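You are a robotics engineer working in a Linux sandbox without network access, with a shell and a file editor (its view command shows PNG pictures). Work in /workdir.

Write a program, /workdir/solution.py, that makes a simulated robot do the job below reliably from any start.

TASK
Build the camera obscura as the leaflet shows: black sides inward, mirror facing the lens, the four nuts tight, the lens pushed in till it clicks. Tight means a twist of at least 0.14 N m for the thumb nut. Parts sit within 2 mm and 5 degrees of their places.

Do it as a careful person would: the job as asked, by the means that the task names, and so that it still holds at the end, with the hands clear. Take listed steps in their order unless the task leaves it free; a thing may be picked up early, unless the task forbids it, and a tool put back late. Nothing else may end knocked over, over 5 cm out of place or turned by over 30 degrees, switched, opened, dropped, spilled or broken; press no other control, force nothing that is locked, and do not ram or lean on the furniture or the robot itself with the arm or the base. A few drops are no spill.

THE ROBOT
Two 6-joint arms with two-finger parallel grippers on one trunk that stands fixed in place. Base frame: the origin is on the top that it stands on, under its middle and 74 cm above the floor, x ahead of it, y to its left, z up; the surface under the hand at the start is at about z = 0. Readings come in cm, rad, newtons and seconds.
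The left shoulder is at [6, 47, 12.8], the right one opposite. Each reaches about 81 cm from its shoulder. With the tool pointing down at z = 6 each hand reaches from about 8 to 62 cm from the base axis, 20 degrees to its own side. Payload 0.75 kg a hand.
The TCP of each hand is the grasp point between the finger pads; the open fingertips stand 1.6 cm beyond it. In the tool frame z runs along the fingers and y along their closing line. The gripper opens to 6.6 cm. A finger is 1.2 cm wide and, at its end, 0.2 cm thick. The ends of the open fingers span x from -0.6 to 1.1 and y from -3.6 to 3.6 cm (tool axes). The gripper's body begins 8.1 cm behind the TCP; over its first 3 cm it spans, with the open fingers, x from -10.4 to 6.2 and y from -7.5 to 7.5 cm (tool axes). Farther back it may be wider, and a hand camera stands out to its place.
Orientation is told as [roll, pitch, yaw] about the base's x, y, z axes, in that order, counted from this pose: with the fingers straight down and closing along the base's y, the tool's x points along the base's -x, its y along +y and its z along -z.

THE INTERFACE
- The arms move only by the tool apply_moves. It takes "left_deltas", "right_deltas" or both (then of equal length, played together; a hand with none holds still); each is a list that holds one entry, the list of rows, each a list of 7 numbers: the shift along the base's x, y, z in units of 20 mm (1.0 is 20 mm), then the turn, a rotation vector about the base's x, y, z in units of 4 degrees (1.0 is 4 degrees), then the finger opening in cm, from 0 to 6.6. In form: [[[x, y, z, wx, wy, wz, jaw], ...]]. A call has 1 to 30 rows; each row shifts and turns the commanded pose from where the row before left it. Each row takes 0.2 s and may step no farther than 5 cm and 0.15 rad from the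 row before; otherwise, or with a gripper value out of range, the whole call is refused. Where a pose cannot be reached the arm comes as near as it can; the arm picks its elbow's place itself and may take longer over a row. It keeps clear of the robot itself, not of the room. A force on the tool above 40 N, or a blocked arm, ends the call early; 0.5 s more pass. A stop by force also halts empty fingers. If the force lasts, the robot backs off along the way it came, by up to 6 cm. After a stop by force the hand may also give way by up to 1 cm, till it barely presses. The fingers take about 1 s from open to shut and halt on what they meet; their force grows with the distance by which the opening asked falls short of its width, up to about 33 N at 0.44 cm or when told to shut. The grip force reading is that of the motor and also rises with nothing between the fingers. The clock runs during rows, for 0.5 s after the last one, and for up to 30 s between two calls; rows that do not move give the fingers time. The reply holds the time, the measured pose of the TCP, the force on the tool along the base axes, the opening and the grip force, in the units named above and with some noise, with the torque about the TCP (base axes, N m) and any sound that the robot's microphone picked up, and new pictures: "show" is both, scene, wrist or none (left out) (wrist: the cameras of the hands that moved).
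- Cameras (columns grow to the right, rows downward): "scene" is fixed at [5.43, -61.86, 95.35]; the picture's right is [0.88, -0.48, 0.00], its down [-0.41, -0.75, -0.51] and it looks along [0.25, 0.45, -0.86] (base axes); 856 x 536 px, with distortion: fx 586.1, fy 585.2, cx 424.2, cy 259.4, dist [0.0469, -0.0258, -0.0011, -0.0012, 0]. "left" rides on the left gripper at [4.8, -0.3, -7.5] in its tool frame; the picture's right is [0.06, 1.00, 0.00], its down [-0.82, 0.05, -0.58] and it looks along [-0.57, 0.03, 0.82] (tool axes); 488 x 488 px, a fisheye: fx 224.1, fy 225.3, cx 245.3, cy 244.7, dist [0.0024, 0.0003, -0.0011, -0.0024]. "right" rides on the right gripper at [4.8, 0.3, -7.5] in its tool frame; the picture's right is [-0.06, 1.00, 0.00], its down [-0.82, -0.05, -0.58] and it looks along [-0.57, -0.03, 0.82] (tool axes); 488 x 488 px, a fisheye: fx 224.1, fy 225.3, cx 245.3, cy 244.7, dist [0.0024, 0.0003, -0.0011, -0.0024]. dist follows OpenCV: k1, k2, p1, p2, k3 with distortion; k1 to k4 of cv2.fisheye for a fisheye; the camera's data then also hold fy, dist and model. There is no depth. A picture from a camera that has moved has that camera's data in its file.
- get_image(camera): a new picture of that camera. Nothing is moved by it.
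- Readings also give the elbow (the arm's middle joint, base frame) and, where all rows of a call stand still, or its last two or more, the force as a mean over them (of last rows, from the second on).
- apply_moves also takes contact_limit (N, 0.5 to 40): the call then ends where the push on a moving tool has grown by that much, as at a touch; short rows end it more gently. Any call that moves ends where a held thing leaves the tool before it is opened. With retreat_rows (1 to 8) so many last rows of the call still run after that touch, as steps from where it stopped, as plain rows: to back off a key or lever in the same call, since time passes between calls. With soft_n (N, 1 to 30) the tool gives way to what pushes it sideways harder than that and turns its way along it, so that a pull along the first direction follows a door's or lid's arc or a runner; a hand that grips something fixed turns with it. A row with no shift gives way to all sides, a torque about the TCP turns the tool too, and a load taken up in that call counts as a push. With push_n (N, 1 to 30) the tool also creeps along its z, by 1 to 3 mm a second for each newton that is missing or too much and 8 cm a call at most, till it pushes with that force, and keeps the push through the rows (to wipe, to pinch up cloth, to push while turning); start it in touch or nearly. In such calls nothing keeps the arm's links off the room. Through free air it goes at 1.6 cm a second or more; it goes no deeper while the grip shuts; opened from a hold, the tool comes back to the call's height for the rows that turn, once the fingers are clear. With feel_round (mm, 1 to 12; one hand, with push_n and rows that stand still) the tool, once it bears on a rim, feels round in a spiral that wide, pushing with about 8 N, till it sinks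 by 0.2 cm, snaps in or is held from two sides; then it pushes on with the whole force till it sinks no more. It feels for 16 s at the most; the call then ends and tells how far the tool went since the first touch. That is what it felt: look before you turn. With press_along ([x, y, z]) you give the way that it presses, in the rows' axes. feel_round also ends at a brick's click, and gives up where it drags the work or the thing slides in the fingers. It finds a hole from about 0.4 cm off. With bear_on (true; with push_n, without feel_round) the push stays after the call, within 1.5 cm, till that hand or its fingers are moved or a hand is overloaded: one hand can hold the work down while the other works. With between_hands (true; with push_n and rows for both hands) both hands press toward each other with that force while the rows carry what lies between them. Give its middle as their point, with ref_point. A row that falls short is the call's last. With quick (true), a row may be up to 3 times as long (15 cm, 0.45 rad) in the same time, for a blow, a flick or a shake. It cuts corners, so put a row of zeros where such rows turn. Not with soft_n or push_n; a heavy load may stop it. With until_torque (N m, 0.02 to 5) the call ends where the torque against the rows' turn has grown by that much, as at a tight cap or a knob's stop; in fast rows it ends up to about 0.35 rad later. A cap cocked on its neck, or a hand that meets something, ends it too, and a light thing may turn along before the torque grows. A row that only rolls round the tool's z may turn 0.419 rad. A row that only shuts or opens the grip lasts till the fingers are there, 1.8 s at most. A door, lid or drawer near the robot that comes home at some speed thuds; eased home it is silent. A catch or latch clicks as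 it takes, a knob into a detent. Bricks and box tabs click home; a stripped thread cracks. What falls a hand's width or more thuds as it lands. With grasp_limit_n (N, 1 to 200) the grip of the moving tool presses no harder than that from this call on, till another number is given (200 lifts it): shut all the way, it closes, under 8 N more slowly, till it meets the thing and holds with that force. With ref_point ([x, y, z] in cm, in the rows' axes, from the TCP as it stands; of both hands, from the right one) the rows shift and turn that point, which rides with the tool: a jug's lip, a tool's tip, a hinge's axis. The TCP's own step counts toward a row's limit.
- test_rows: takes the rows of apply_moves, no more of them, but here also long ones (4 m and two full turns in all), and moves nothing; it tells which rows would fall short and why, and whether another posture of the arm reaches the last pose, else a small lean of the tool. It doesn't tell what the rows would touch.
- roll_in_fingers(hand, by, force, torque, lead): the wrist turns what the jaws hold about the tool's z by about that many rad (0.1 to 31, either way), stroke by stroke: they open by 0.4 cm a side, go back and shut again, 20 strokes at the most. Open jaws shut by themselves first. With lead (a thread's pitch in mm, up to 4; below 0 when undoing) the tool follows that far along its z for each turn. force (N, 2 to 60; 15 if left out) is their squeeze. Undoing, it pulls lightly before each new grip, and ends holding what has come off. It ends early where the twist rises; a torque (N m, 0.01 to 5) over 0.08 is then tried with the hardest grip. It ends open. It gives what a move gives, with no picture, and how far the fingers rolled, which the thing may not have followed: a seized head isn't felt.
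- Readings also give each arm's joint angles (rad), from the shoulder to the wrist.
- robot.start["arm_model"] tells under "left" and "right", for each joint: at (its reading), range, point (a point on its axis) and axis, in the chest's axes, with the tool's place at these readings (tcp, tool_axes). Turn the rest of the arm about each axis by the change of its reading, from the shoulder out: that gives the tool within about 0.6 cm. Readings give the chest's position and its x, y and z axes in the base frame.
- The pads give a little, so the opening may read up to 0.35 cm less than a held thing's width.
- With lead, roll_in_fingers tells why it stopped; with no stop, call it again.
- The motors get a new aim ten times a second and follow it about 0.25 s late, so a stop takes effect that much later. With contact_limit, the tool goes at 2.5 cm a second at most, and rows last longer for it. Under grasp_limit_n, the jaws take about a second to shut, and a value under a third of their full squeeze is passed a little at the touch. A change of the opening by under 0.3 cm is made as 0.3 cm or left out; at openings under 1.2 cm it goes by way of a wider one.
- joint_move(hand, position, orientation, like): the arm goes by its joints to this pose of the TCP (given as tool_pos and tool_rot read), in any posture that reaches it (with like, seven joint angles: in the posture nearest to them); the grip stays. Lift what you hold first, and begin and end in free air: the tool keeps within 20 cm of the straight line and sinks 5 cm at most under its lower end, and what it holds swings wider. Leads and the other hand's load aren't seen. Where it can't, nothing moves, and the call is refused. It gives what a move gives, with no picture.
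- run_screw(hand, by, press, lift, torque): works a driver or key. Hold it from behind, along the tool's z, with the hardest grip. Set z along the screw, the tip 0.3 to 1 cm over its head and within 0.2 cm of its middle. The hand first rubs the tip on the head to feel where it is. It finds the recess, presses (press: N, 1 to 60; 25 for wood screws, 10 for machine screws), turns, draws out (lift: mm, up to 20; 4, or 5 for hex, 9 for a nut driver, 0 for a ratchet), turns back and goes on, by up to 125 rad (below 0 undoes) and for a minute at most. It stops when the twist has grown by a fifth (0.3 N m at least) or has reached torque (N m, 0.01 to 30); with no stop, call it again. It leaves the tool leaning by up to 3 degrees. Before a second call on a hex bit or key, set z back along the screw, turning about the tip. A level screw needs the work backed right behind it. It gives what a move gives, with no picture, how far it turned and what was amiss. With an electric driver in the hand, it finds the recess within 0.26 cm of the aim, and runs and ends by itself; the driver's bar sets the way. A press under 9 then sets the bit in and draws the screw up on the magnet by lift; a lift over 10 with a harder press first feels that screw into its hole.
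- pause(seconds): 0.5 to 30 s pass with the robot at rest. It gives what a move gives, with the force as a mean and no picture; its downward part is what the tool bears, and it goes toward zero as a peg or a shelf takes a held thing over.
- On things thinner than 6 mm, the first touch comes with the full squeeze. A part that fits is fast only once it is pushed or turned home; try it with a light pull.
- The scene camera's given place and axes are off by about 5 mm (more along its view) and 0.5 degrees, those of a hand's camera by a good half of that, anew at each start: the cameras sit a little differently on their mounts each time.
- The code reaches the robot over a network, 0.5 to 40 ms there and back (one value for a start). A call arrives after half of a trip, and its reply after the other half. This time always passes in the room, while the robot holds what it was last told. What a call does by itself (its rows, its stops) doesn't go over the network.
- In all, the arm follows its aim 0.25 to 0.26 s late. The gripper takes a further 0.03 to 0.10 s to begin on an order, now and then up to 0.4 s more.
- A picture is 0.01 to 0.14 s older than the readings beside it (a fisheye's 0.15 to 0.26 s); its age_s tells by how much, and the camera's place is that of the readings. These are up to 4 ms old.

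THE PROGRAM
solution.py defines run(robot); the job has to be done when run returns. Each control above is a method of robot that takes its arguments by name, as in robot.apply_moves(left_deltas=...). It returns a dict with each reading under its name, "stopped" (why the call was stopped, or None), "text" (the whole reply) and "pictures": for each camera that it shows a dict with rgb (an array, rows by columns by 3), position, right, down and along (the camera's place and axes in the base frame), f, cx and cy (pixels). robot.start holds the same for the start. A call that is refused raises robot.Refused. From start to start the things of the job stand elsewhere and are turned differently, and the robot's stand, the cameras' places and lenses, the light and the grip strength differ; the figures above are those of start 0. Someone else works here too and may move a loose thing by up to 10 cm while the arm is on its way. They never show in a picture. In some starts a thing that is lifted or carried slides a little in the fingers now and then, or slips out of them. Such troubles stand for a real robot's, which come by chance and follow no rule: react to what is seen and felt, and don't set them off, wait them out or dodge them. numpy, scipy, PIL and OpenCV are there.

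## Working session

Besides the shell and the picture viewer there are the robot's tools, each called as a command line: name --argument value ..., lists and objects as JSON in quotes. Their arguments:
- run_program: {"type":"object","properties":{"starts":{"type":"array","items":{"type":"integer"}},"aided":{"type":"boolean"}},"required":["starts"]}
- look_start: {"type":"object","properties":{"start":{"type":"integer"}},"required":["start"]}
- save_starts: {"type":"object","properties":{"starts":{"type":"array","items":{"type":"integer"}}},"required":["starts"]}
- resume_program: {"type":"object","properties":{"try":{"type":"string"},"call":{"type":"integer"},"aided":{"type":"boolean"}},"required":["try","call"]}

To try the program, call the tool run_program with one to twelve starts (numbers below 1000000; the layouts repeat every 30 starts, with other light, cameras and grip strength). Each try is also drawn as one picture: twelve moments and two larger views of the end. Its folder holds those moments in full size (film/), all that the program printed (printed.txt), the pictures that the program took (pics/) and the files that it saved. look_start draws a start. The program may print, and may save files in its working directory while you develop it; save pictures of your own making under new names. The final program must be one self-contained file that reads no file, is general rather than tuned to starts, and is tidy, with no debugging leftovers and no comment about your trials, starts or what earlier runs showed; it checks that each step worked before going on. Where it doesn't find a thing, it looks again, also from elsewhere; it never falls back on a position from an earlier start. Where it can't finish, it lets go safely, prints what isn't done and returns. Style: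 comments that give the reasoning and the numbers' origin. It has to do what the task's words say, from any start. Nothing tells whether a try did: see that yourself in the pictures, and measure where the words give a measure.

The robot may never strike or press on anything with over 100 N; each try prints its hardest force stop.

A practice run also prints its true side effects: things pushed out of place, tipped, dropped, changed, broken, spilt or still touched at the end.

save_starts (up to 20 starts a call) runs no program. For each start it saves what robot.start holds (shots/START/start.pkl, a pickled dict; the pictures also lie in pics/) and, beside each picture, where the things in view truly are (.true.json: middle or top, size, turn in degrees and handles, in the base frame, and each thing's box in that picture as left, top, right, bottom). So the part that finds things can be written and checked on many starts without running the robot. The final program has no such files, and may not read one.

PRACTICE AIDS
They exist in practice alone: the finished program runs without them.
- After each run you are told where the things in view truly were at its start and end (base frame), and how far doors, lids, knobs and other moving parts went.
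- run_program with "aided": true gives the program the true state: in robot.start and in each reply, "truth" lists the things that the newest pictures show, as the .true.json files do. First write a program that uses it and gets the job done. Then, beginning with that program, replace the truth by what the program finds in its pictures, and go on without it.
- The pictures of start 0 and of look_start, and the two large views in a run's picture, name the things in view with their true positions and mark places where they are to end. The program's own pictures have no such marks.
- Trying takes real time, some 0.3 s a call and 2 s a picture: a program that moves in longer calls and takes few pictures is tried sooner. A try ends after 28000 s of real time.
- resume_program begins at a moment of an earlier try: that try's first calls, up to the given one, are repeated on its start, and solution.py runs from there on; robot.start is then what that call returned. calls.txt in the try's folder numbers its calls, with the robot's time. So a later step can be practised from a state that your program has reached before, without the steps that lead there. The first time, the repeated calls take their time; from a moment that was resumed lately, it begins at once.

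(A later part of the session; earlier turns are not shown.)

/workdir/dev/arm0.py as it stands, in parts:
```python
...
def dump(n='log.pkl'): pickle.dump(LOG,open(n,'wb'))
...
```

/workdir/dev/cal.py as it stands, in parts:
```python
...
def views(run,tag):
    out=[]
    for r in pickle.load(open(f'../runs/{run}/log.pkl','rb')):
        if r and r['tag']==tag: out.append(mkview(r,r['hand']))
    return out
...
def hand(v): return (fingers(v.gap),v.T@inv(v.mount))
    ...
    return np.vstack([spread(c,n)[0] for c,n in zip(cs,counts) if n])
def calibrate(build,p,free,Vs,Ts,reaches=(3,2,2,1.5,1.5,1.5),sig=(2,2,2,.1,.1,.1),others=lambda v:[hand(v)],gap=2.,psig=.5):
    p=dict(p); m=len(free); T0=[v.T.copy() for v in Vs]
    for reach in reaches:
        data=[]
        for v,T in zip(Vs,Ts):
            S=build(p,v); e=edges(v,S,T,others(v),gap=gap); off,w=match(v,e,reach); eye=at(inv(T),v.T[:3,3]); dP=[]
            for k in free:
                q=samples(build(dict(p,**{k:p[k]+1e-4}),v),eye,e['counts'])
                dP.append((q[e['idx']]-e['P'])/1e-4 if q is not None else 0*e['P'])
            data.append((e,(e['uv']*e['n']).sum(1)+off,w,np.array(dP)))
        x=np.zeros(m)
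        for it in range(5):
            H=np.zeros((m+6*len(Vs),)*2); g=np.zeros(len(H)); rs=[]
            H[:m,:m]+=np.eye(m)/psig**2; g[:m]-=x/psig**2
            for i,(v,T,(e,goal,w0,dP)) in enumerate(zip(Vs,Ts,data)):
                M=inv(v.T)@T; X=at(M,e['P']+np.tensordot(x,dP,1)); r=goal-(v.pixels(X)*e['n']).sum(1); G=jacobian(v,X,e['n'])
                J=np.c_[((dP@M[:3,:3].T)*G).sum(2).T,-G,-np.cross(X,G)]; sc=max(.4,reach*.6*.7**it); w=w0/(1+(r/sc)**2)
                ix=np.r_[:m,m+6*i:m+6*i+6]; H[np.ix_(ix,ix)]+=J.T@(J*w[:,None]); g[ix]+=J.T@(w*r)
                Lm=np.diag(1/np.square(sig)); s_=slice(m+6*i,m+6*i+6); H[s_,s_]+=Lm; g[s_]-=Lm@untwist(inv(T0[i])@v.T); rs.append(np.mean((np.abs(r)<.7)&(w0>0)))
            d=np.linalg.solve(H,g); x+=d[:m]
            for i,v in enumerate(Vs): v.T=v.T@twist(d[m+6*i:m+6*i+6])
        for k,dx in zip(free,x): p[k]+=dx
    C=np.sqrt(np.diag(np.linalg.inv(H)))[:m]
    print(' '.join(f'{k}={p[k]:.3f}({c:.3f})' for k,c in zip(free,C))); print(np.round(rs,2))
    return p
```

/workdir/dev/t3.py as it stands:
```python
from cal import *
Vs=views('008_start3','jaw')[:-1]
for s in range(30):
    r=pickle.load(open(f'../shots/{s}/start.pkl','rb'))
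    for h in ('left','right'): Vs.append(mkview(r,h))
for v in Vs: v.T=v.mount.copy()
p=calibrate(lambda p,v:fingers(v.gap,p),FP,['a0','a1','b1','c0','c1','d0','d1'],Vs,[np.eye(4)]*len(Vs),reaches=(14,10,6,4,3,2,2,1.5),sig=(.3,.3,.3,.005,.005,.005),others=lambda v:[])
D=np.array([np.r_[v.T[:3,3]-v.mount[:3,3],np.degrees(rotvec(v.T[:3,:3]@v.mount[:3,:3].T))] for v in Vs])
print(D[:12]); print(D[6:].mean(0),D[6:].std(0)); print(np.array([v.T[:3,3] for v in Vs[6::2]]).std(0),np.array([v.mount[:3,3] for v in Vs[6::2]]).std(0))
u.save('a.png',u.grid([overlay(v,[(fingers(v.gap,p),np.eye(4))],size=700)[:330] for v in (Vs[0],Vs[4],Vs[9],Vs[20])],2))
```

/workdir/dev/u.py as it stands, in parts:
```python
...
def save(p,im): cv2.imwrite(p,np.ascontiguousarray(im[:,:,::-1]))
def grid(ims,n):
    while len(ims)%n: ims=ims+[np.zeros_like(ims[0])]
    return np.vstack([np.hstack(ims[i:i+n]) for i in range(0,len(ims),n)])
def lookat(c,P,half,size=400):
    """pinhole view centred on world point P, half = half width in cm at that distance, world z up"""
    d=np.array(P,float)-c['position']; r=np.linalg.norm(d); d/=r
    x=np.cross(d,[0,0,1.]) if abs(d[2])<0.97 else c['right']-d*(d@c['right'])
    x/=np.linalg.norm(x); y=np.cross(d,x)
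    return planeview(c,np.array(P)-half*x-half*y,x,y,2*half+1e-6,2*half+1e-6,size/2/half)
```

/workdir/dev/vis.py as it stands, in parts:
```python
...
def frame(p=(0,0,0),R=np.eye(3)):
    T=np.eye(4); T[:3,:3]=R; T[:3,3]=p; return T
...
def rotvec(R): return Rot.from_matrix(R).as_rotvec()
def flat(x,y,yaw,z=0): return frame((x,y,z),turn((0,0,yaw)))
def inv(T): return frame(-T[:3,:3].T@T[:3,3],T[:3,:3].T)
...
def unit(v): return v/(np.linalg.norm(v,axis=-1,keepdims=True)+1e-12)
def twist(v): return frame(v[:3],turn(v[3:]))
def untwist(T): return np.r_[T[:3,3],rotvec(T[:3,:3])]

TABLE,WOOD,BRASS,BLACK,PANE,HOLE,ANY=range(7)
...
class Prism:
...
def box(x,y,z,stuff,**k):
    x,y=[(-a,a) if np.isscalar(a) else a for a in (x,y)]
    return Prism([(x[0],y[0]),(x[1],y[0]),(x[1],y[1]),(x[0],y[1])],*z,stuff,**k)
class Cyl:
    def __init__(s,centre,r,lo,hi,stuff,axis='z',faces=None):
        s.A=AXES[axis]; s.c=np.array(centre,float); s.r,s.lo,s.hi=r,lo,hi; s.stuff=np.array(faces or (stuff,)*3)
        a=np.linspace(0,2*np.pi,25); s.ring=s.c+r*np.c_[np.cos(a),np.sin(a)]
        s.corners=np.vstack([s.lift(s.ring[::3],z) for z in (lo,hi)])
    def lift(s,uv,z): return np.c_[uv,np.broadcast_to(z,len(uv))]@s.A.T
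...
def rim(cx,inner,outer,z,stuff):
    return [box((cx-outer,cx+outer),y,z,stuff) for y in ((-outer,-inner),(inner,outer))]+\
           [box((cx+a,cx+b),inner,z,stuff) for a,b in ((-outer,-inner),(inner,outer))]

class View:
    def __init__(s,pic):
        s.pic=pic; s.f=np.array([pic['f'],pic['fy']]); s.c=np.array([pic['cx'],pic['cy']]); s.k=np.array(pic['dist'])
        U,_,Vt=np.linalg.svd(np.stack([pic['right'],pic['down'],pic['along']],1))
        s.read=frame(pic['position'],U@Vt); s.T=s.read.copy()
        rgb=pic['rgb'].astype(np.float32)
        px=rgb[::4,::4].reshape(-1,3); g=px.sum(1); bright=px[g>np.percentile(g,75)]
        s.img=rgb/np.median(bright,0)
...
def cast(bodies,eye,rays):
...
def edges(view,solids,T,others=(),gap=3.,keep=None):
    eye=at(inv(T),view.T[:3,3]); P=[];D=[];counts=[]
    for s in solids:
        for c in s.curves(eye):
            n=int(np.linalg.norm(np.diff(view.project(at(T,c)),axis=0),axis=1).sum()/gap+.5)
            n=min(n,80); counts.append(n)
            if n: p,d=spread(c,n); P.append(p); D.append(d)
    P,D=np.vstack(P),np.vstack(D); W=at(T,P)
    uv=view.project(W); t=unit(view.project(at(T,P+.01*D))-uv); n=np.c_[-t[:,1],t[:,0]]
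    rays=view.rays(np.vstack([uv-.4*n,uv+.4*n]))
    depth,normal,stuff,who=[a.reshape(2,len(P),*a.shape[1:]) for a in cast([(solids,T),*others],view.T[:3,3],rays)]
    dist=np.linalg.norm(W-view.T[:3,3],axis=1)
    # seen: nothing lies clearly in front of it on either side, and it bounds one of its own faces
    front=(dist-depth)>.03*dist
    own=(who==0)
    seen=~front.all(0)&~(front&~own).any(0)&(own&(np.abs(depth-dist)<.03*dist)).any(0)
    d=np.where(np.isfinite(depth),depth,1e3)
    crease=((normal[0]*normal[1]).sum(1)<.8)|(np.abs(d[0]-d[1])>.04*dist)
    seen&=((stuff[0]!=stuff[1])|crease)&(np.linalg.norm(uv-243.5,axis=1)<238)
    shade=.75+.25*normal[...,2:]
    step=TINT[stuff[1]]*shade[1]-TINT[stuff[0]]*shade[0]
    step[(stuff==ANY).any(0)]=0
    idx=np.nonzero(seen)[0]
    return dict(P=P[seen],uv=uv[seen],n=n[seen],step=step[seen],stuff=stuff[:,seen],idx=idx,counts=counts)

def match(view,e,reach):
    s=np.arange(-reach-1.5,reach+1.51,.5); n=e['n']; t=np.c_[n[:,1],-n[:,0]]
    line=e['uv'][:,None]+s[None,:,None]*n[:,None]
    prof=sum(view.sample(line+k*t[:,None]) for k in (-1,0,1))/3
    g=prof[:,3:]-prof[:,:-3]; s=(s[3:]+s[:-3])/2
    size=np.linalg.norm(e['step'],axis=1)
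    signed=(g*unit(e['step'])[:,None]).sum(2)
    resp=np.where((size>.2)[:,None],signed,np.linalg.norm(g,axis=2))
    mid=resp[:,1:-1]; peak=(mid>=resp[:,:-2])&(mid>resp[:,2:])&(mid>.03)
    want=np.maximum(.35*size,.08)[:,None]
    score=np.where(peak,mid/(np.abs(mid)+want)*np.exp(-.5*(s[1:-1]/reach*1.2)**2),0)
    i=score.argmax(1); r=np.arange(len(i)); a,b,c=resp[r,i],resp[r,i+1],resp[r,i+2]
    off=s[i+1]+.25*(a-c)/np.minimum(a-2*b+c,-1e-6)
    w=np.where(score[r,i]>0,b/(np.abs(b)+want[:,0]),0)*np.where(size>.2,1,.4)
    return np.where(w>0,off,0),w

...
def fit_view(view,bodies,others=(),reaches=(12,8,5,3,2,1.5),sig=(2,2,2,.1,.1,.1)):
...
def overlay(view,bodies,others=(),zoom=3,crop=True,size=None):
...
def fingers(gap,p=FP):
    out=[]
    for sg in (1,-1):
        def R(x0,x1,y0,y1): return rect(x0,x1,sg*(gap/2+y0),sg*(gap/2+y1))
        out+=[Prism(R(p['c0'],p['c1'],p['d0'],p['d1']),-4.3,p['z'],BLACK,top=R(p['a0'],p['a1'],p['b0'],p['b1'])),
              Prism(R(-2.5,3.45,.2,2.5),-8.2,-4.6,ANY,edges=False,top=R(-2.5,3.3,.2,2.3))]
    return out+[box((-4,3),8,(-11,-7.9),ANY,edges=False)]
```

View /workdir/dev/a.png

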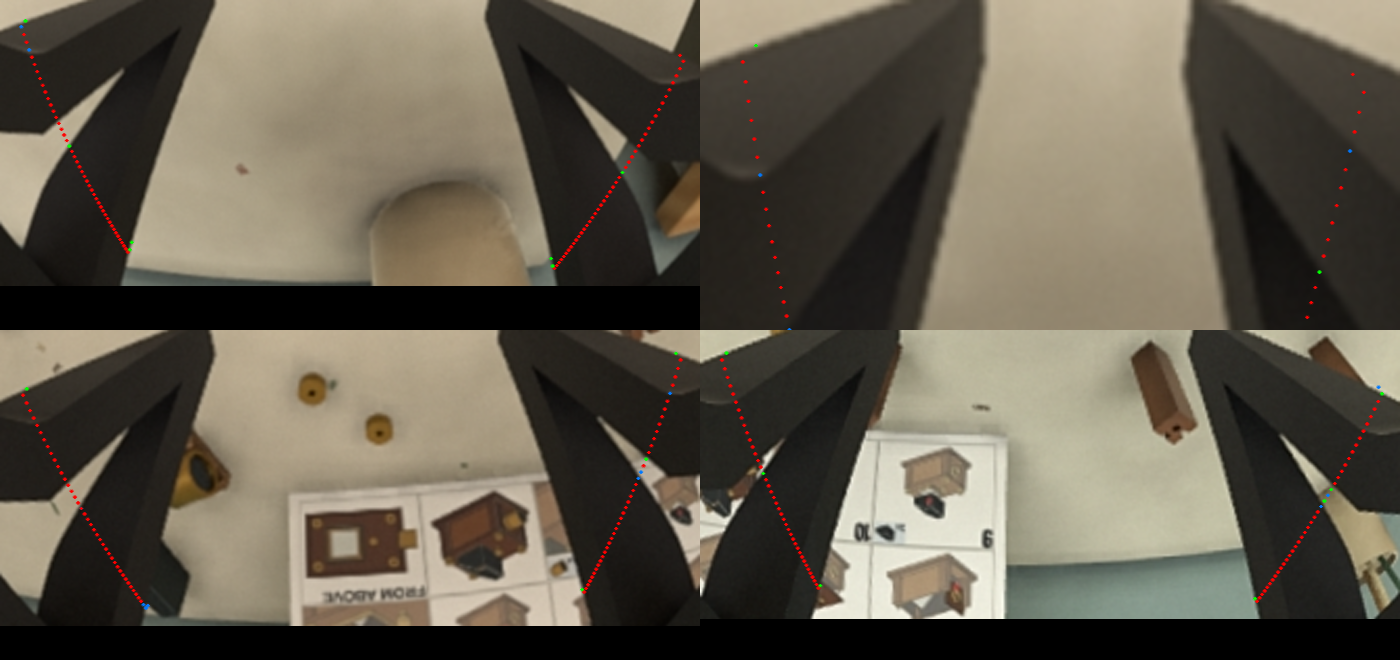

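```bash
cd /workdir/dev; python3 - <<'E'
s=open('vis.py').read()
a=s.index("    rays=view.rays(np.vstack([uv-.4*n"); b=s.index("    shade=.75")
s=s[:a]+'''    o=view.T[:3,3]; dist=np.linalg.norm(W-o,axis=1)
    rays=np.vstack([view.rays(np.vstack([uv-.5*n,uv+.5*n])),unit(W-o)])
    depth,normal,stuff,who=[a.reshape(3,len(P),*a.shape[1:]) for a in cast([(solids,T),*others],o,rays)]
    seen=(depth[2]>dist-.05)&(who[:2]==0).any(0)&~((who[:2]>0)&(depth[:2]<dist-1)).any(0)
    hit=np.minimum(depth[:2],1e3)[...,None]*rays.reshape(3,-1,3)[:2]; stuff=stuff[:2]
    crease=((normal[0]*normal[1]).sum(1)<.8)|(np.abs(((hit[0]-hit[1])*normal[0]).sum(1))>.1)
    seen&=((stuff[0]!=stuff[1])|crease)&(np.linalg.norm(uv-243.5,axis=1)<238)
'''+s[b:]
s=s.replace("np.linspace(0,2*np.pi,25)","np.linspace(0,2*np.pi,49)").replace("s.ring[::3]","s.ring[::6]")
s=s.replace('''        out+=[Prism(R(p['c0'],p['c1'],p['d0'],p['d1']),-4.3,p['z'],BLACK,top=R(p['a0'],p['a1'],p['b0'],p['b1'])),
''','''        f=Prism(R(p['c0'],p['c1'],p['d0'],p['d1']),-4.3,p['z'],BLACK,top=R(p['a0'],p['a1'],p['b0'],p['b1']))
        f.lines=[f.lines[i] for i in (4,5,8,10)]
        out+=[f,
''')
open('vis.py','w').write(s)
E
python3 t3.py
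```

```text
a0=-0.185(0.037) a1=0.803(0.037) b1=0.181(0.019) c0=-2.312(0.048) c1=1.982(0.051) d0=0.586(0.016) d1=2.733(0.126)
[0.98 1.   1.   1.   1.   1.   1.   0.85 0.98 0.94 0.92 0.9  0.98 0.86 0.96 0.85 0.99 0.51 0.99 0.77 0.96 0.93 1.   0.89 0.87 0.86 0.97 0.86 0.98 0.97 0.99 0.91 1.   0.84 0.93 0.86 0.86 0.95 0.97
 0.92 0.98 0.94 0.9  0.93 0.97 0.91 0.94 0.89 1.   0.9  0.94 0.84 1.   0.94 1.   0.99 1.   0.99 1.   0.98 0.99 0.94 0.84 0.81 0.97 0.95]
[[-0.42   0.037  0.143 -0.219 -0.001  0.042]
 [-0.414  0.033  0.112 -0.131  0.041  0.048]
 [-0.463  0.066  0.104 -0.15   0.083 -0.042]
 [-0.466  0.074  0.086 -0.166  0.051 -0.03 ]
 [-0.445  0.065  0.033 -0.164  0.063 -0.016]
 [-0.432  0.052  0.067 -0.156  0.024  0.025]
 [-0.231  0.058  0.089  0.105  0.053 -0.041]
 [-0.187  0.295 -0.007 -0.023  0.168 -0.154]
 [ 0.088 -0.066  0.179 -0.099 -0.016 -0.192]
 [-0.11  -0.033 -0.246  0.178  0.09  -0.185]
 [ 0.08  -0.033  0.02  -0.109  0.04   0.076]
 [-0.084 -0.159 -0.111  0.062 -0.033  0.156]]
[ 0.044  0.041 -0.122 -0.065 -0.012  0.003] [0.224 0.163 0.281 0.162 0.108 0.175]
[0.234 0.168 0.243] [0.041 0.032 0.047]
```

View /workdir/dev/a.png

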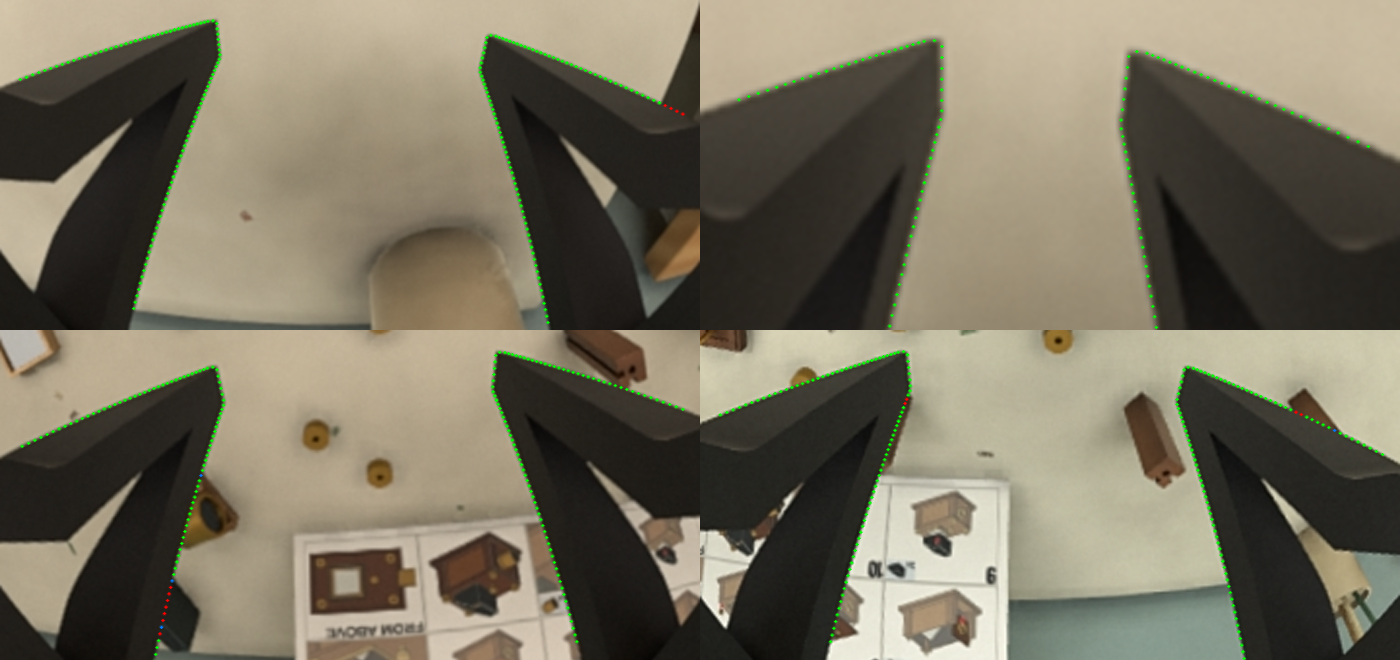

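```bash
cd /workdir/dev; sed -i "s/^FP=dict.*/FP=dict(a0=-.23,a1=.76,b0=0,b1=.18,c0=-2.36,c1=1.94,d0=.585,d1=2.73,z=1.7)/" vis.py
cat >> cal.py <<'E'
def fix_mount(Vs):
    for h in ('left','right'):
        ms=[]
        for v in [v for v in Vs if v.hand==h][:6]:
            v.T=v.mount.copy(); q,_=fit_view(v,[(fingers(v.gap),np.eye(4))],reaches=(14,10,6,4,2,1.5),sig=(.3,.3,.3,.003,.003,.003))
            if q>.7: ms.append(untwist(inv(v.mount)@v.T))
            v.T=v.read.copy()
        for v in Vs:
            if v.hand==h: v.mount=v.mount@twist(np.median(ms,0)); v.T=v.tool@v.mount
    return Vs
def base(p,v=None):
    return [box(9.5,6.4,(0,p['h']),WOOD),box(p['fx'],p['fy'],(p['h'],p['h']+.01),BLACK),*rim(p['cx'],p['i'],p['o'],(p['h'],p['h']+p['rh']),BRASS),
      *[Cyl((a*p['rx'],b*p['ry']),p['r'],p['h']-p['pd'],p['top'],BRASS) for a in (1,-1) for b in (1,-1)]]
def multi(v,B,oth,angs=(0,),**k):
    best=None; T0=v.T.copy()
    for d in [(0,0,0)]+[tuple(s*.06*e) for e in np.eye(3) for s in (1,-1)]:
        v.T=T0@twist(np.r_[0,0,0,d]); q=fit_view(v,B,oth(v),**k)
        if best is None or q[0]>best[0]: best=(q[0],v.T.copy())
    v.T=best[1]; return best[0]
E
cat > t4.py <<'E'
from cal import *
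p=dict(h=1.2,fx=6.2,fy=4.0,cx=2.3,i=2.85,o=3.1,rh=.3,rx=7.3,ry=4.4,r=.2,pd=0.,top=11)
A=fix_mount(views('008_start3','base')); Bv=fix_mount(views('005_start0','base'))
Vs=A+Bv; Ts=[flat(18.8,-1.8,np.radians(-87))]*len(A)+[flat(25.4,-7.8,np.radians(-3))]*len(Bv)
q=np.array([multi(v,[(base(p),T)],lambda v:[hand(v)],reaches=(20,14,10,6,4,2)) for v,T in zip(Vs,Ts)]); print(q)
p=calibrate(base,p,[k for k in p if k not in('pd',)],Vs,Ts,reaches=(5,3,3,2,2,1.5,1.5))
pickle.dump([(v.hand,v.r[v.hand+'_joint angles'],v.tool,v.T@inv(v.mount),v.r[v.hand+'_wrist_force']) for v in Vs],open('errs.pkl','wb'))
u.save('a.png',u.grid([overlay(Vs[i],[(base(p),Ts[i])],[hand(Vs[i])],size=700) for i in (4,19)],2))
for v in Vs:
    T=v.T@inv(v.mount); print(v.hand[0],np.round(v.r[v.hand+'_joint angles'],2)[[0,1,3,4,5,6]],'dp',np.round(T[:3,3]-v.tool[:3,3],2),'dR',np.round(np.degrees(rotvec(T[:3,:3]@v.tool[:3,:3].T)),1),'tool',np.round(np.degrees(rotvec(v.tool[:3,:3].T@T[:3,:3])),1))
E
python3 t4.py
```

```text
Traceback (most recent call last):
  File "/workdir/dev/t4.py", line 5, in <module>
    q=np.array([multi(v,[(base(p),T)],lambda v:[hand(v)],reaches=(20,14,10,6,4,2)) for v,T in zip(Vs,Ts)]); print(q)
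                ~~~~~^^^^^^^^^^^^^^^^^^^^^^^^^^^^^^^^^^^^^^^^^^^^^^^^^^^^^^^^^^^^^
  File "/workdir/dev/cal.py", line 58, in multi
    v.T=T0@twist(np.r_[0,0,0,d]); q=fit_view(v,B,oth(v),**k)
                                    ~~~~~~~~^^^^^^^^^^^^^^^^
  File "/workdir/dev/vis.py", line 150, in fit_view
    M=[match(view,e,reach) for e in E]
       ~~~~~^^^^^^^^^^^^^^
  File "/workdir/dev/vis.py", line 128, in match
    prof=sum(view.sample(line+k*t[:,None]) for k in (-1,0,1))/3
         ~~~^^^^^^^^^^^^^^^^^^^^^^^^^^^^^^^^^^^^^^^^^^^^^^^^^
  File "/workdir/dev/vis.py", line 128, in <genexpr>
    prof=sum(view.sample(line+k*t[:,None]) for k in (-1,0,1))/3
             ~~~~~~~~~~~^^^^^^^^^^^^^^^^^^
  File "/workdir/dev/vis.py", line 88, in sample
    return cv2.remap(s.img if img is None else img,uv[...,0],uv[...,1],cv2.INTER_LINEAR)
           ~~~~~~~~~^^^^^^^^^^^^^^^^^^^^^^^^^^^^^^^^^^^^^^^^^^^^^^^^^^^^^^^^^^^^^^^^^^^^
cv2.error: OpenCV(4.12.0) /io/opencv/modules/imgproc/src/imgwarp.cpp:1703: error: (-215:Assertion failed) !_map1.empty() in function 'remap'
```

View /workdir/dev/a.png

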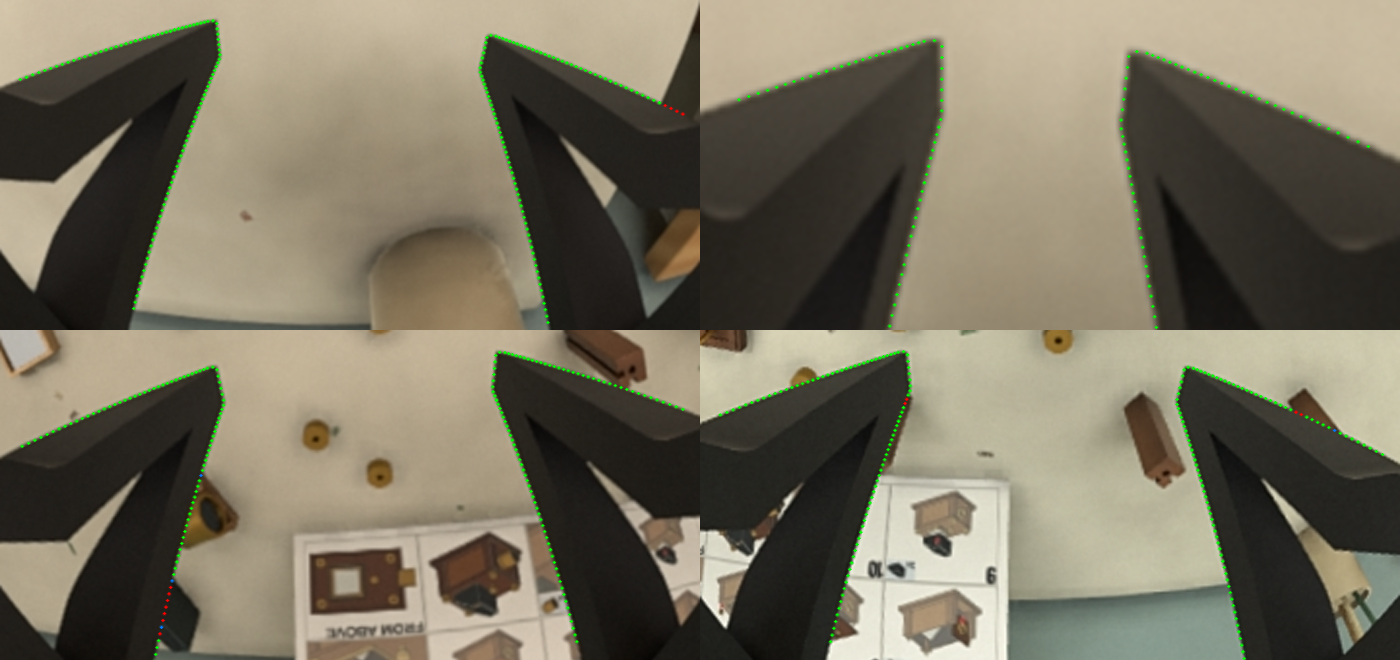

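```bash
cd /workdir/dev; python3 - <<'E'
s=open('vis.py').read()
s=s.replace("cast([(solids,T),*others],o,rays)","cast([(solids,T),*others,*[(b,view.T@M) for b,M in view.blinds]],o,rays)")
s=s.replace("s.T=s.read.copy()\n","s.T=s.read.copy(); s.blinds=[]\n")
s=s.replace("def match(view,e,reach):\n","def match(view,e,reach):\n    if not len(e['n']): return np.zeros(0),np.zeros(0)\n")
open('vis.py','w').write(s)
s=open('cal.py').read()
s=s.replace("v.T=v.tool@v.mount\n","v.T=v.tool@v.mount; v.blinds=[(fingers(v.gap),inv(v.mount))]\n").replace("others=lambda v:[hand(v)]","others=lambda v:[]")
open('cal.py','w').write(s)
E
sed -i 's/lambda v:\[hand(v)\]/lambda v:[]/; s/,\[hand(Vs\[i\])\]//' t4.py; python3 t4.py
```

```text
[0.616 0.662 0.536 0.672 0.714 0.508 0.649 0.671 0.57  0.627 0.677 0.587 0.664 0.648 0.46  0.618 0.674 0.632 0.688 0.497 0.639 0.706 0.611 0.554 0.774 0.677 0.718 0.676 0.473 0.681 0.575 0.616 0.64
 0.565 0.675]
h=1.997(0.070) fx=6.149(0.003) fy=4.096(0.002) cx=2.052(0.003) i=2.843(0.002) o=3.129(0.002) rh=0.418(0.008) rx=7.448(0.006) ry=4.441(0.004) r=0.213(0.002) top=11.421(0.073)
[0.81 0.84 0.71 0.79 0.83 0.75 0.89 0.88 0.75 0.86 0.91 0.7  0.82 0.81 0.77 0.78 0.83 0.76 0.84 0.73 0.87 0.87 0.7  0.9  0.88 0.75 0.83 0.86 0.78 0.92 0.77 0.91 0.69 0.92 0.83]
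r [ 1.3   0.38  1.29 -0.02  1.48  1.82] dp [ 0.26 -0.08  0.32] dR [-2.4 -2.4  1.4] tool [ 0.9 -3.3 -1.4]
r [1.28 0.38 1.17 0.23 1.55 1.81] dp [-0.2   0.41 -0.06] dR [-3.3 -3.8  1.1] tool [ 1.2 -5.  -0.8]
r [ 1.49  0.38  1.34 -0.34  1.38  2.05] dp [0.09 0.17 0.26] dR [-2.6 -3.2  1.1] tool [ 0.3 -3.8 -2. ]
r [ 1.3   0.38  1.3  -0.    1.46  0.95] dp [ 0.23 -0.37  0.36] dR [-1.8 -2.5  1.4] tool [ 2.5 -1.8 -1.4]
r [1.28 0.41 1.1  0.21 1.78 0.95] dp [-0.27 -0.41  0.14] dR [-1.3 -3.8  1.3] tool [ 2.8 -3.1 -0.6]
r [ 1.4   0.15  1.67 -0.14  1.03  1.07] dp [-0.03 -0.59  0.08] dR [-1.1 -3.7  1.7] tool [ 1.8 -2.6 -2.8]
r [1.29 0.38 1.29 0.02 1.46 0.06] dp [ 0.39 -0.6   0.3 ] dR [-1.3 -2.5  1.4] tool [ 2.8  0.4 -1.4]
r [1.29 0.44 1.06 0.03 1.9  0.07] dp [ 0.32 -0.64  0.48] dR [-0.9 -2.2  1.1] tool [ 2.6  0.1 -0.5]
r [ 1.2   0.16  1.66  0.26  1.11 -0.14] dp [ 0.27 -0.83  0.07] dR [-1.4 -2.3  1.7] tool [ 2.2  1.  -2.1]
r [ 1.28  0.4   1.26  0.03  1.49 -0.81] dp [ 0.8  -0.54  0.32] dR [-1.4 -1.5  1.5] tool [ 0.6  2.  -1.4]
r [ 1.3   0.44  1.06 -0.17  1.84 -0.82] dp [ 0.87 -0.64  0.56] dR [-0.9 -1.   1.1] tool [ 0.7  1.3 -0.9]
r [ 1.1   0.38  1.35  0.35  1.51 -1.06] dp [ 1.13 -0.9  -0.29] dR [-0.4  0.8  1.6] tool [-1.3  0.2 -1.3]
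r [ 1.29  0.41  1.25  0.01  1.52 -1.68] dp [ 0.92 -0.38  0.37] dR [-1.4 -1.4  1.4] tool [-1.2  1.6 -1.3]
r [ 1.31  0.41  1.1  -0.25  1.64 -1.67] dp [ 1.1  -0.15  0.63] dR [-2.  -0.8  1.1] tool [-1.5  1.2 -1.5]
r [ 1.15  0.65  0.86  0.21  1.93 -1.8 ] dp [ 1.01 -0.21  0.31] dR [-1.7 -0.8  1.1] tool [-1.8  1.2 -0.3]
l [ 1.32  0.54  1.05 -0.02  1.56  1.84] dp [-0.38 -0.94  0.5 ] dR [ 0.2 -4.2 -0.6] tool [ 1.9 -3.8  0.5]
l [1.3  0.54 0.92 0.23 1.63 1.84] dp [-0.98 -1.28  0.05] dR [ 1.5 -5.7  0.3] tool [ 1.6 -5.7  0. ]
l [ 1.32  0.55  1.06 -0.    1.55  0.97] dp [-0.4  -0.67  0.47] dR [-0.2 -4.2 -0.7] tool [-1.2 -4.   0.6]
l [1.3  0.57 0.84 0.21 1.87 1.  ] dp [-1.06 -0.44  0.08] dR [-0.6 -6.   0.3] tool [-1.4 -5.9 -0.7]
l [ 1.5   0.55  1.08 -0.32  1.62  1.16] dp [-0.69 -0.81  0.71] dR [-1.  -4.4 -1.4] tool [-0.3 -4.7  0.4]
l [1.31 0.53 1.06 0.01 1.55 0.09] dp [-0.21 -0.45  0.45] dR [-0.6 -4.  -0.5] tool [-3.6 -1.9  0.5]
l [1.31 0.6  0.79 0.04 2.01 0.1 ] dp [-0.38 -0.27  0.39] dR [-1.1 -4.5  0.1] tool [-3.8 -2.6 -1.1]
l [ 1.42  0.29  1.49 -0.26  1.19  0.3 ] dp [-0.65 -0.42  0.56] dR [-1.9 -4.6 -1.7] tool [-3.2 -3.7  1.8]
l [ 1.31  0.54  1.05  0.02  1.57 -0.78] dp [ 0.1  -0.46  0.5 ] dR [-0.7 -3.3 -0.5] tool [-3.2  1.1  0.4]
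l [ 1.32  0.61  0.78 -0.17  1.95 -0.82] dp [ 0.07 -0.39  0.7 ] dR [-1.1 -3.7 -0. ] tool [-3.6  0.8 -1. ]
l [ 1.24  0.26  1.52  0.09  1.08 -0.86] dp [ 0.02 -0.22  0.47] dR [-0.7 -3.2 -1. ] tool [-2.7  0.7  1.9]
l [ 1.31  0.56  1.01  0.02  1.6  -1.66] dp [ 0.19 -0.75  0.49] dR [-0.2 -3.4 -0.5] tool [-0.8  3.4  0.4]
l [ 1.33  0.58  0.83 -0.25  1.74 -1.67] dp [ 0.29 -0.82  0.94] dR [-0.5 -3.1 -0.3] tool [-1.1  2.9 -0.1]
l [ 1.14  0.48  1.19  0.31  1.4  -1.84] dp [ 0.31 -0.41  0.16] dR [ 0.4 -3.1 -0.4] tool [-0.1  3.   0.9]
r [1.01 0.36 1.34 0.   1.44 1.01] dp [ 0.54 -0.58  0.82] dR [-3.1 -1.1  3.3] tool [ 3.1 -1.  -3.4]
r [ 1.15  0.28  1.51 -0.    1.37  1.15] dp [ 0.39 -0.52  0.75] dR [-3.  -2.   3.6] tool [ 3.  -2.  -3.6]
r [ 1.13  0.45  1.2   0.02  1.49 -0.26] dp [ 0.63 -0.61  0.85] dR [-3.2 -1.5  3.2] tool [ 2.   2.9 -3.2]
r [ 1.1   0.25  1.54  0.02  1.38 -0.3 ] dp [ 0.58 -0.92  0.75] dR [-2.6 -1.3  3.5] tool [ 1.8  2.5 -3.4]
r [ 1.22  0.28  1.46  0.01  1.43 -1.57] dp [ 0.86 -0.61  0.91] dR [-3.  -1.8  3.5] tool [-2.3  2.9 -3.3]
r [ 1.06  0.3   1.42  0.01  1.45 -1.73] dp [ 1.05 -0.78  0.78] dR [-3.1 -0.8  3.5] tool [-2.7  1.9 -3.4]
```

View /workdir/dev/a.png

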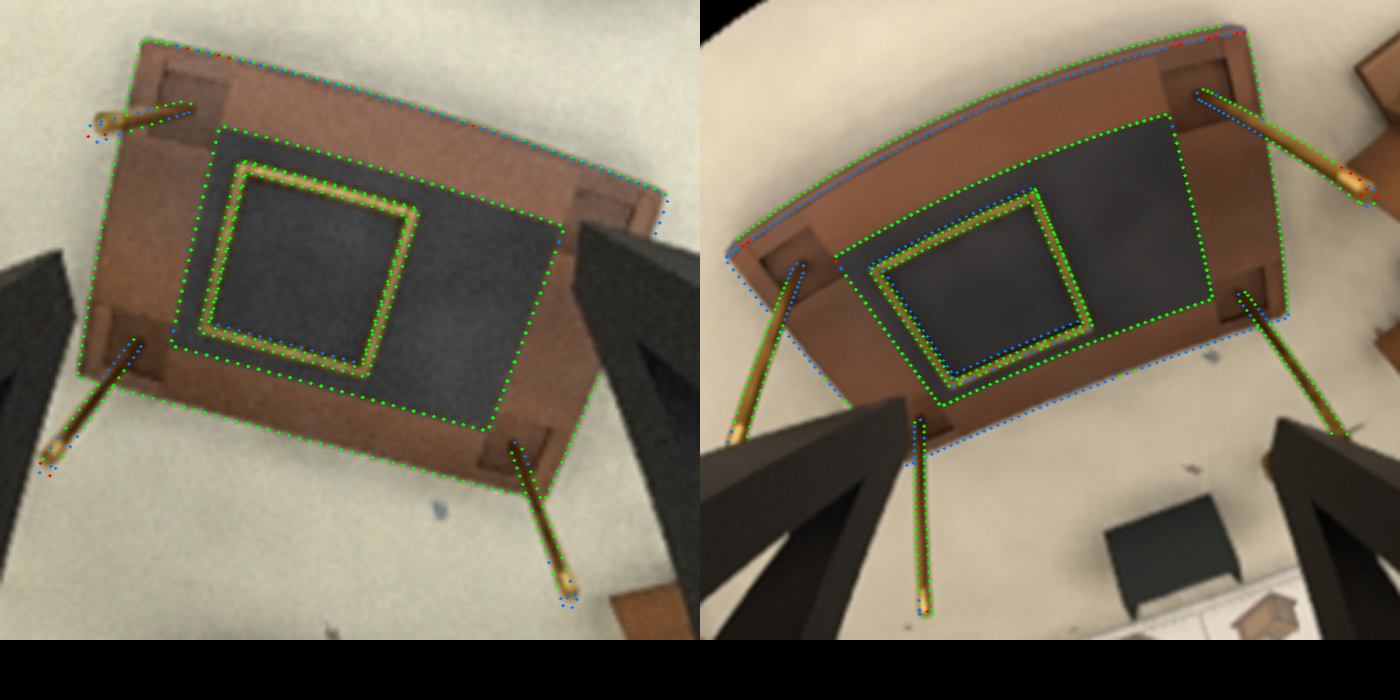

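```bash
cd /workdir/dev; cat > t5.py <<'E'
from cal import *
def base(p,v=None):
    return [box(9.5,6.4,(0,p['h0']),WOOD),box(p['ux'],p['uy'],(p['h0'],p['h']),WOOD),box(p['fx'],p['fy'],(p['h'],p['h']+.01),BLACK),*rim(p['cx'],p['i'],p['o'],(p['h'],p['h']+p['rh']),BRASS),
      *[Cyl((a*p['rx'],b*p['ry']),p['r'],p['h']-p['pd'],p['top'],BRASS) for a in (1,-1) for b in (1,-1)]]
p=dict(h0=.8,ux=9.2,uy=6.1,h=1.6,fx=6.15,fy=4.1,cx=2.05,i=2.84,o=3.13,rh=.4,rx=7.45,ry=4.45,r=.21,pd=0.,top=11)
A=fix_mount(views('008_start3','base')); Bv=fix_mount(views('005_start0','base')); H=fix_mount(views('008_start3','hand'))
Vs=A+Bv+H[:1]; Ts=[flat(18.8,-1.8,np.radians(-87))]*len(A)+[flat(25.4,-7.8,np.radians(-3))]*len(Bv); Ts+=Ts[:1]
q=np.array([multi(v,[(base(p),T)],lambda v:[],reaches=(20,14,10,6,4,2)) for v,T in zip(Vs,Ts)])
p=calibrate(base,p,[k for k in p if k not in('pd','top')],Vs,Ts,reaches=(3,3,2,2,2,1.5,1.5,1.5))
pickle.dump([(v.hand,v.r[v.hand+'_joint angles'],v.tool,v.T@inv(v.mount),v.r[v.hand+'_wrist_force']) for v in Vs],open('errs.pkl','wb'))
def look(v,T,P,half,size=450):
    c=dict(v.pic); M=inv(T)@v.T; c['position']=M[:3,3]; c['right'],c['down'],c['along']=M[:3,:3].T
    return u.lookat(c,P,half,size)
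ims=[look(Vs[-1],Ts[-1],(0,0,3),11),look(Vs[19],Ts[19],(-7.45,4.45,1.5),3.5),look(Vs[19],Ts[19],(7.45,4.45,1.5),3.5),look(Vs[30],Ts[30],(-7.45,4.45,10),1.5),look(Vs[31],Ts[31],(-7.45,4.45,10),1.5),look(Vs[32],Ts[32],(7.45,-4.45,10),1.5)]
u.save('a.png',u.grid(ims,3))
E
python3 t5.py
```

```text
h0=1.147(0.018) ux=9.261(0.006) uy=6.115(0.004) h=1.692(0.016) fx=6.012(0.004) fy=4.004(0.002) cx=2.007(0.003) i=2.779(0.002) o=3.059(0.002) rh=0.409(0.008) rx=7.255(0.006) ry=4.329(0.004) r=0.209(0.002)
[0.9  0.88 0.72 0.9  0.91 0.75 0.86 0.83 0.81 0.89 0.91 0.87 0.95 0.95 0.75 0.89 0.87 0.88 0.89 0.8  0.86 0.8  0.8  0.85 0.87 0.88 0.92 0.96 0.75 0.87 0.77 0.85 0.86 0.86 0.91 0.84]
```

View /workdir/dev/a.png

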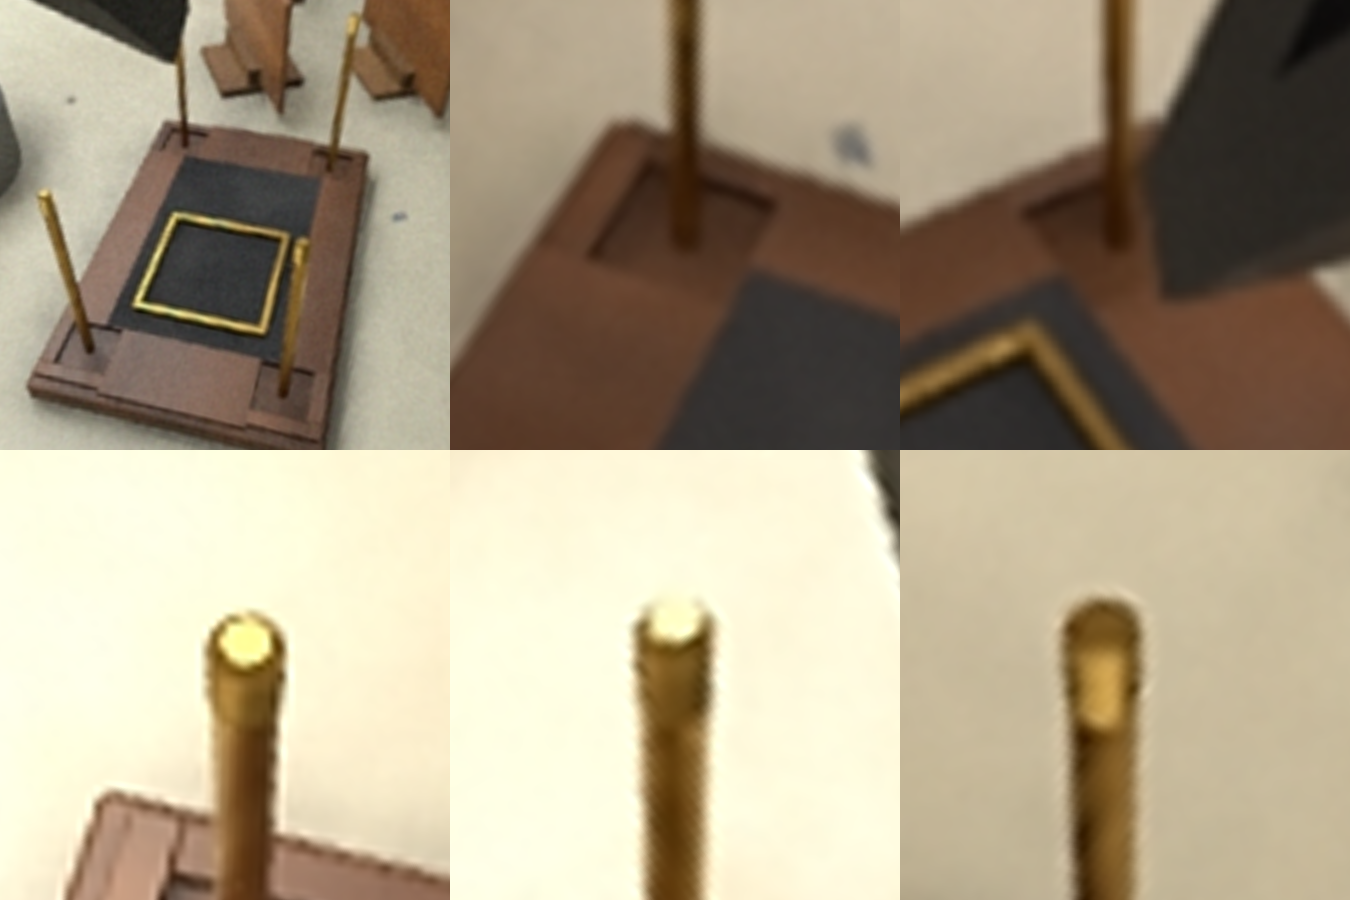

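```bash
cd /workdir/dev; cat > t6.py <<'E'
from cal import *
import sys
D=np.radians
def post(p,v=None):
    g,d,a=p['g'],p['d'],p['a']
    return [box((-a,d),(-a,d),(0,8),WOOD),box((d,a),(-a,-g),(0,8),WOOD),box((-a,-g),(d,a),(0,8),WOOD),box((d,a),(g,a),(0,8),WOOD),box((g,d),(d,a),(0,8),WOOD),Cyl((0,0),p['r'],7.9,8.005,HOLE)]
def top(p,v=None):
    t,c,w=p['t'],p['cx'],p['w']
    return [box((-8.3,c-w),5.4,(0,t),WOOD),box((c+w,8.3),5.4,(0,t),WOOD),box((c-w,c+w),(w,5.4),(0,t),WOOD),box((c-w,c+w),(-5.4,-w),(0,t),WOOD),
      *rim(c,p['i'],p['o'],(t,t+p['rh']),BRASS),Cyl((p['kx'],0),p['kr'],p['k0'],p['k1'],BRASS),
      *[Cyl((a*p['rx'],b*p['ry']),p['r'],t-.05,t+.005,HOLE) for a in (1,-1) for b in (1,-1)]]
def hood(p,v=None):
    a,i,lo,k=3.6,p['i'],p['lo'],p['k']
    return [box((-a,-i),a,(0,5.5),BLACK),box((i,a),i,(0,p['lo2']),BLACK),*[Prism([(0,-i),(0,a),(lo,a),(5.5,k),(5.5,-i)],*y,BLACK,axis='y') for y in ((-a,-i),(i,a))]]
def mirror(p,v=None):
    return [Prism([(0,-2.7),(0,2.7),(p['hi'],2.7),(p['hi'],p['k']),(p['lo'],-2.7)],-2.7,2.7,BLACK,axis='y',faces=[((-1,0,1),ANY)])]
def screen(p,v=None):
    return [*rim(0,p['i'],2.9,(0,1.4),WOOD),box(p['i'],p['i'],(0,p['z']),PANE)]
def nut(p,v=None): return [Cyl((0,0),p['R'],0,1.2,BRASS),Cyl((0,0),p['r'],1.1,1.205,HOLE)]
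def board(p,v=None):
    return [box(3.65,.2,(0,7.6),WOOD,faces=[((0,1,0),BLACK)]),Cyl((p['z'],0),p['R'],-.2-p['l'],-.2,BRASS,axis='y'),Cyl((p['z'],0),p['r'],-.205-p['l'],.205,ANY,axis='y')]
def stand(p,v=None):
    return [box(p['a'],p['b'],(0,p['h']),WOOD),*[box(p['a'],y,(p['h'],p['h2']),WOOD) for y in ((p['g'],p['o']),(-p['o'],-p['g']))]]
def lens(p,v=None):
    z=p['z']; return [Cyl((0,z),p['R'],p['x0'],p['x1'],BRASS,axis='x'),Cyl((0,z),p['r'],p['x1'],p['x2'],BRASS,axis='x'),Cyl((0,z),p['g'],p['x0']-.005,p['x0']+.1,BLACK,axis='x'),
       box((p['c0'],p['c1']),p['cb'],(0,p['ch']),WOOD),*[box((p['c0'],p['c1']),y,(p['ch'],p['cw']),WOOD) for y in ((p['ci'],p['cb']),(-p['cb'],-p['ci']))]]
J={'post':(post,dict(g=.25,d=.6,a=1.1,r=.3),['g','d','r'],'005_start0',flat(32.2,18.8,D(-178))),
 'top':(top,dict(t=.6,cx=2,w=2.5,i=3,o=3.3,rh=.4,kx=-3.6,kr=.85,k0=1.8,k1=2.8,rx=7.2,ry=4.3,r=.35),None,'005_start0',flat(21.8,-32.9,D(-11))),
 'hood':(hood,dict(i=3.35,lo=2.5,lo2=2.5,k=-1.2),None,'005_start0',flat(44.3,-26.4,D(35))),
 'mirror':(mirror,dict(hi=6.2,k=2.6,lo=.8),None,'008_start3',flat(19.6,-34.3,D(-83))),
 'screen':(screen,dict(i=2.55,z=.5),None,'005_start0',flat(59.4,-44.5,D(-105))),
 'nut':(nut,dict(R=1.,r=.22),['R','r'],'005_start0',flat(35.1,-35.2,0)),
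 'board':(board,dict(z=3.8,R=1.9,l=1.,r=1.5),None,'005_start0',flat(16.6,20.3,D(-80),.8)),
 'lens':(lens,dict(z=2.5,R=1.9,r=1.5,x0=-2,x1=2,x2=3.3,g=1.55,c0=-2,c1=1.8,cb=2.7,ci=1.9,ch=.6,cw=1.6),None,'005_start0',flat(44.3,-49.3,D(-100)))}
if __name__=='__main__':
  ims=[]
  for k in sys.argv[1:]:
    b,p,free,run,T=J[k]; Vs=fix_mount(views(run,k))
    if k=='screen': Vs=Vs[:2]
    for v in Vs:
        # slide the camera sideways to the best match
        best=None; T0=v.T.copy()
        for dx in (-1.2,0,1.2):
          for dy in (-1.2,0,1.2):
            v.T=frame((dx,dy,0))@T0; q=fit_view(v,[(b(p),T)],reaches=(14,10,6,4,2),sig=(.7,.7,.7,.04,.04,.04))
            if best is None or q[0]>best[0]: best=(q[0],v.T.copy())
        v.T=best[1]
    print(k); p=calibrate(b,p,free or list(p),Vs,[T]*len(Vs),reaches=(5,4,3,3,2,2,1.5,1.5),sig=(1,1,1,.05,.05,.05))
    o=[overlay(v,[(b(p),T)],size=260) for v in Vs][:6]; ims+=o+[0*o[0]]*(6-len(o))
  u.save('a.png',u.grid(ims,6))
E
python3 t6.py post top hood mirror
```

```text
post
g=0.251(0.009) d=0.596(0.014) r=0.292(0.008)
[0.82 0.86 0.82 0.86 0.75 0.87]
top
t=0.767(0.019) cx=1.992(0.007) w=2.605(0.005) i=2.973(0.003) o=3.222(0.004) rh=0.544(0.011) kx=-3.647(0.011) kr=0.760(0.005) k0=1.203(0.075) k1=2.672(0.027) rx=7.198(0.009) ry=4.302(0.008) r=0.305(0.006)
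[0.83 0.86 0.85 0.87 0.83 0.9 ]
hood
i=3.325(0.004) lo=1.958(0.027) lo2=2.156(0.024) k=-1.312(0.032)
[0.9  0.83 0.92 0.82 0.92 0.88]
mirror
hi=6.247(0.113) k=2.698(0.014) lo=1.017(0.084)
[0.93 0.88 0.85 0.93 0.79]
```

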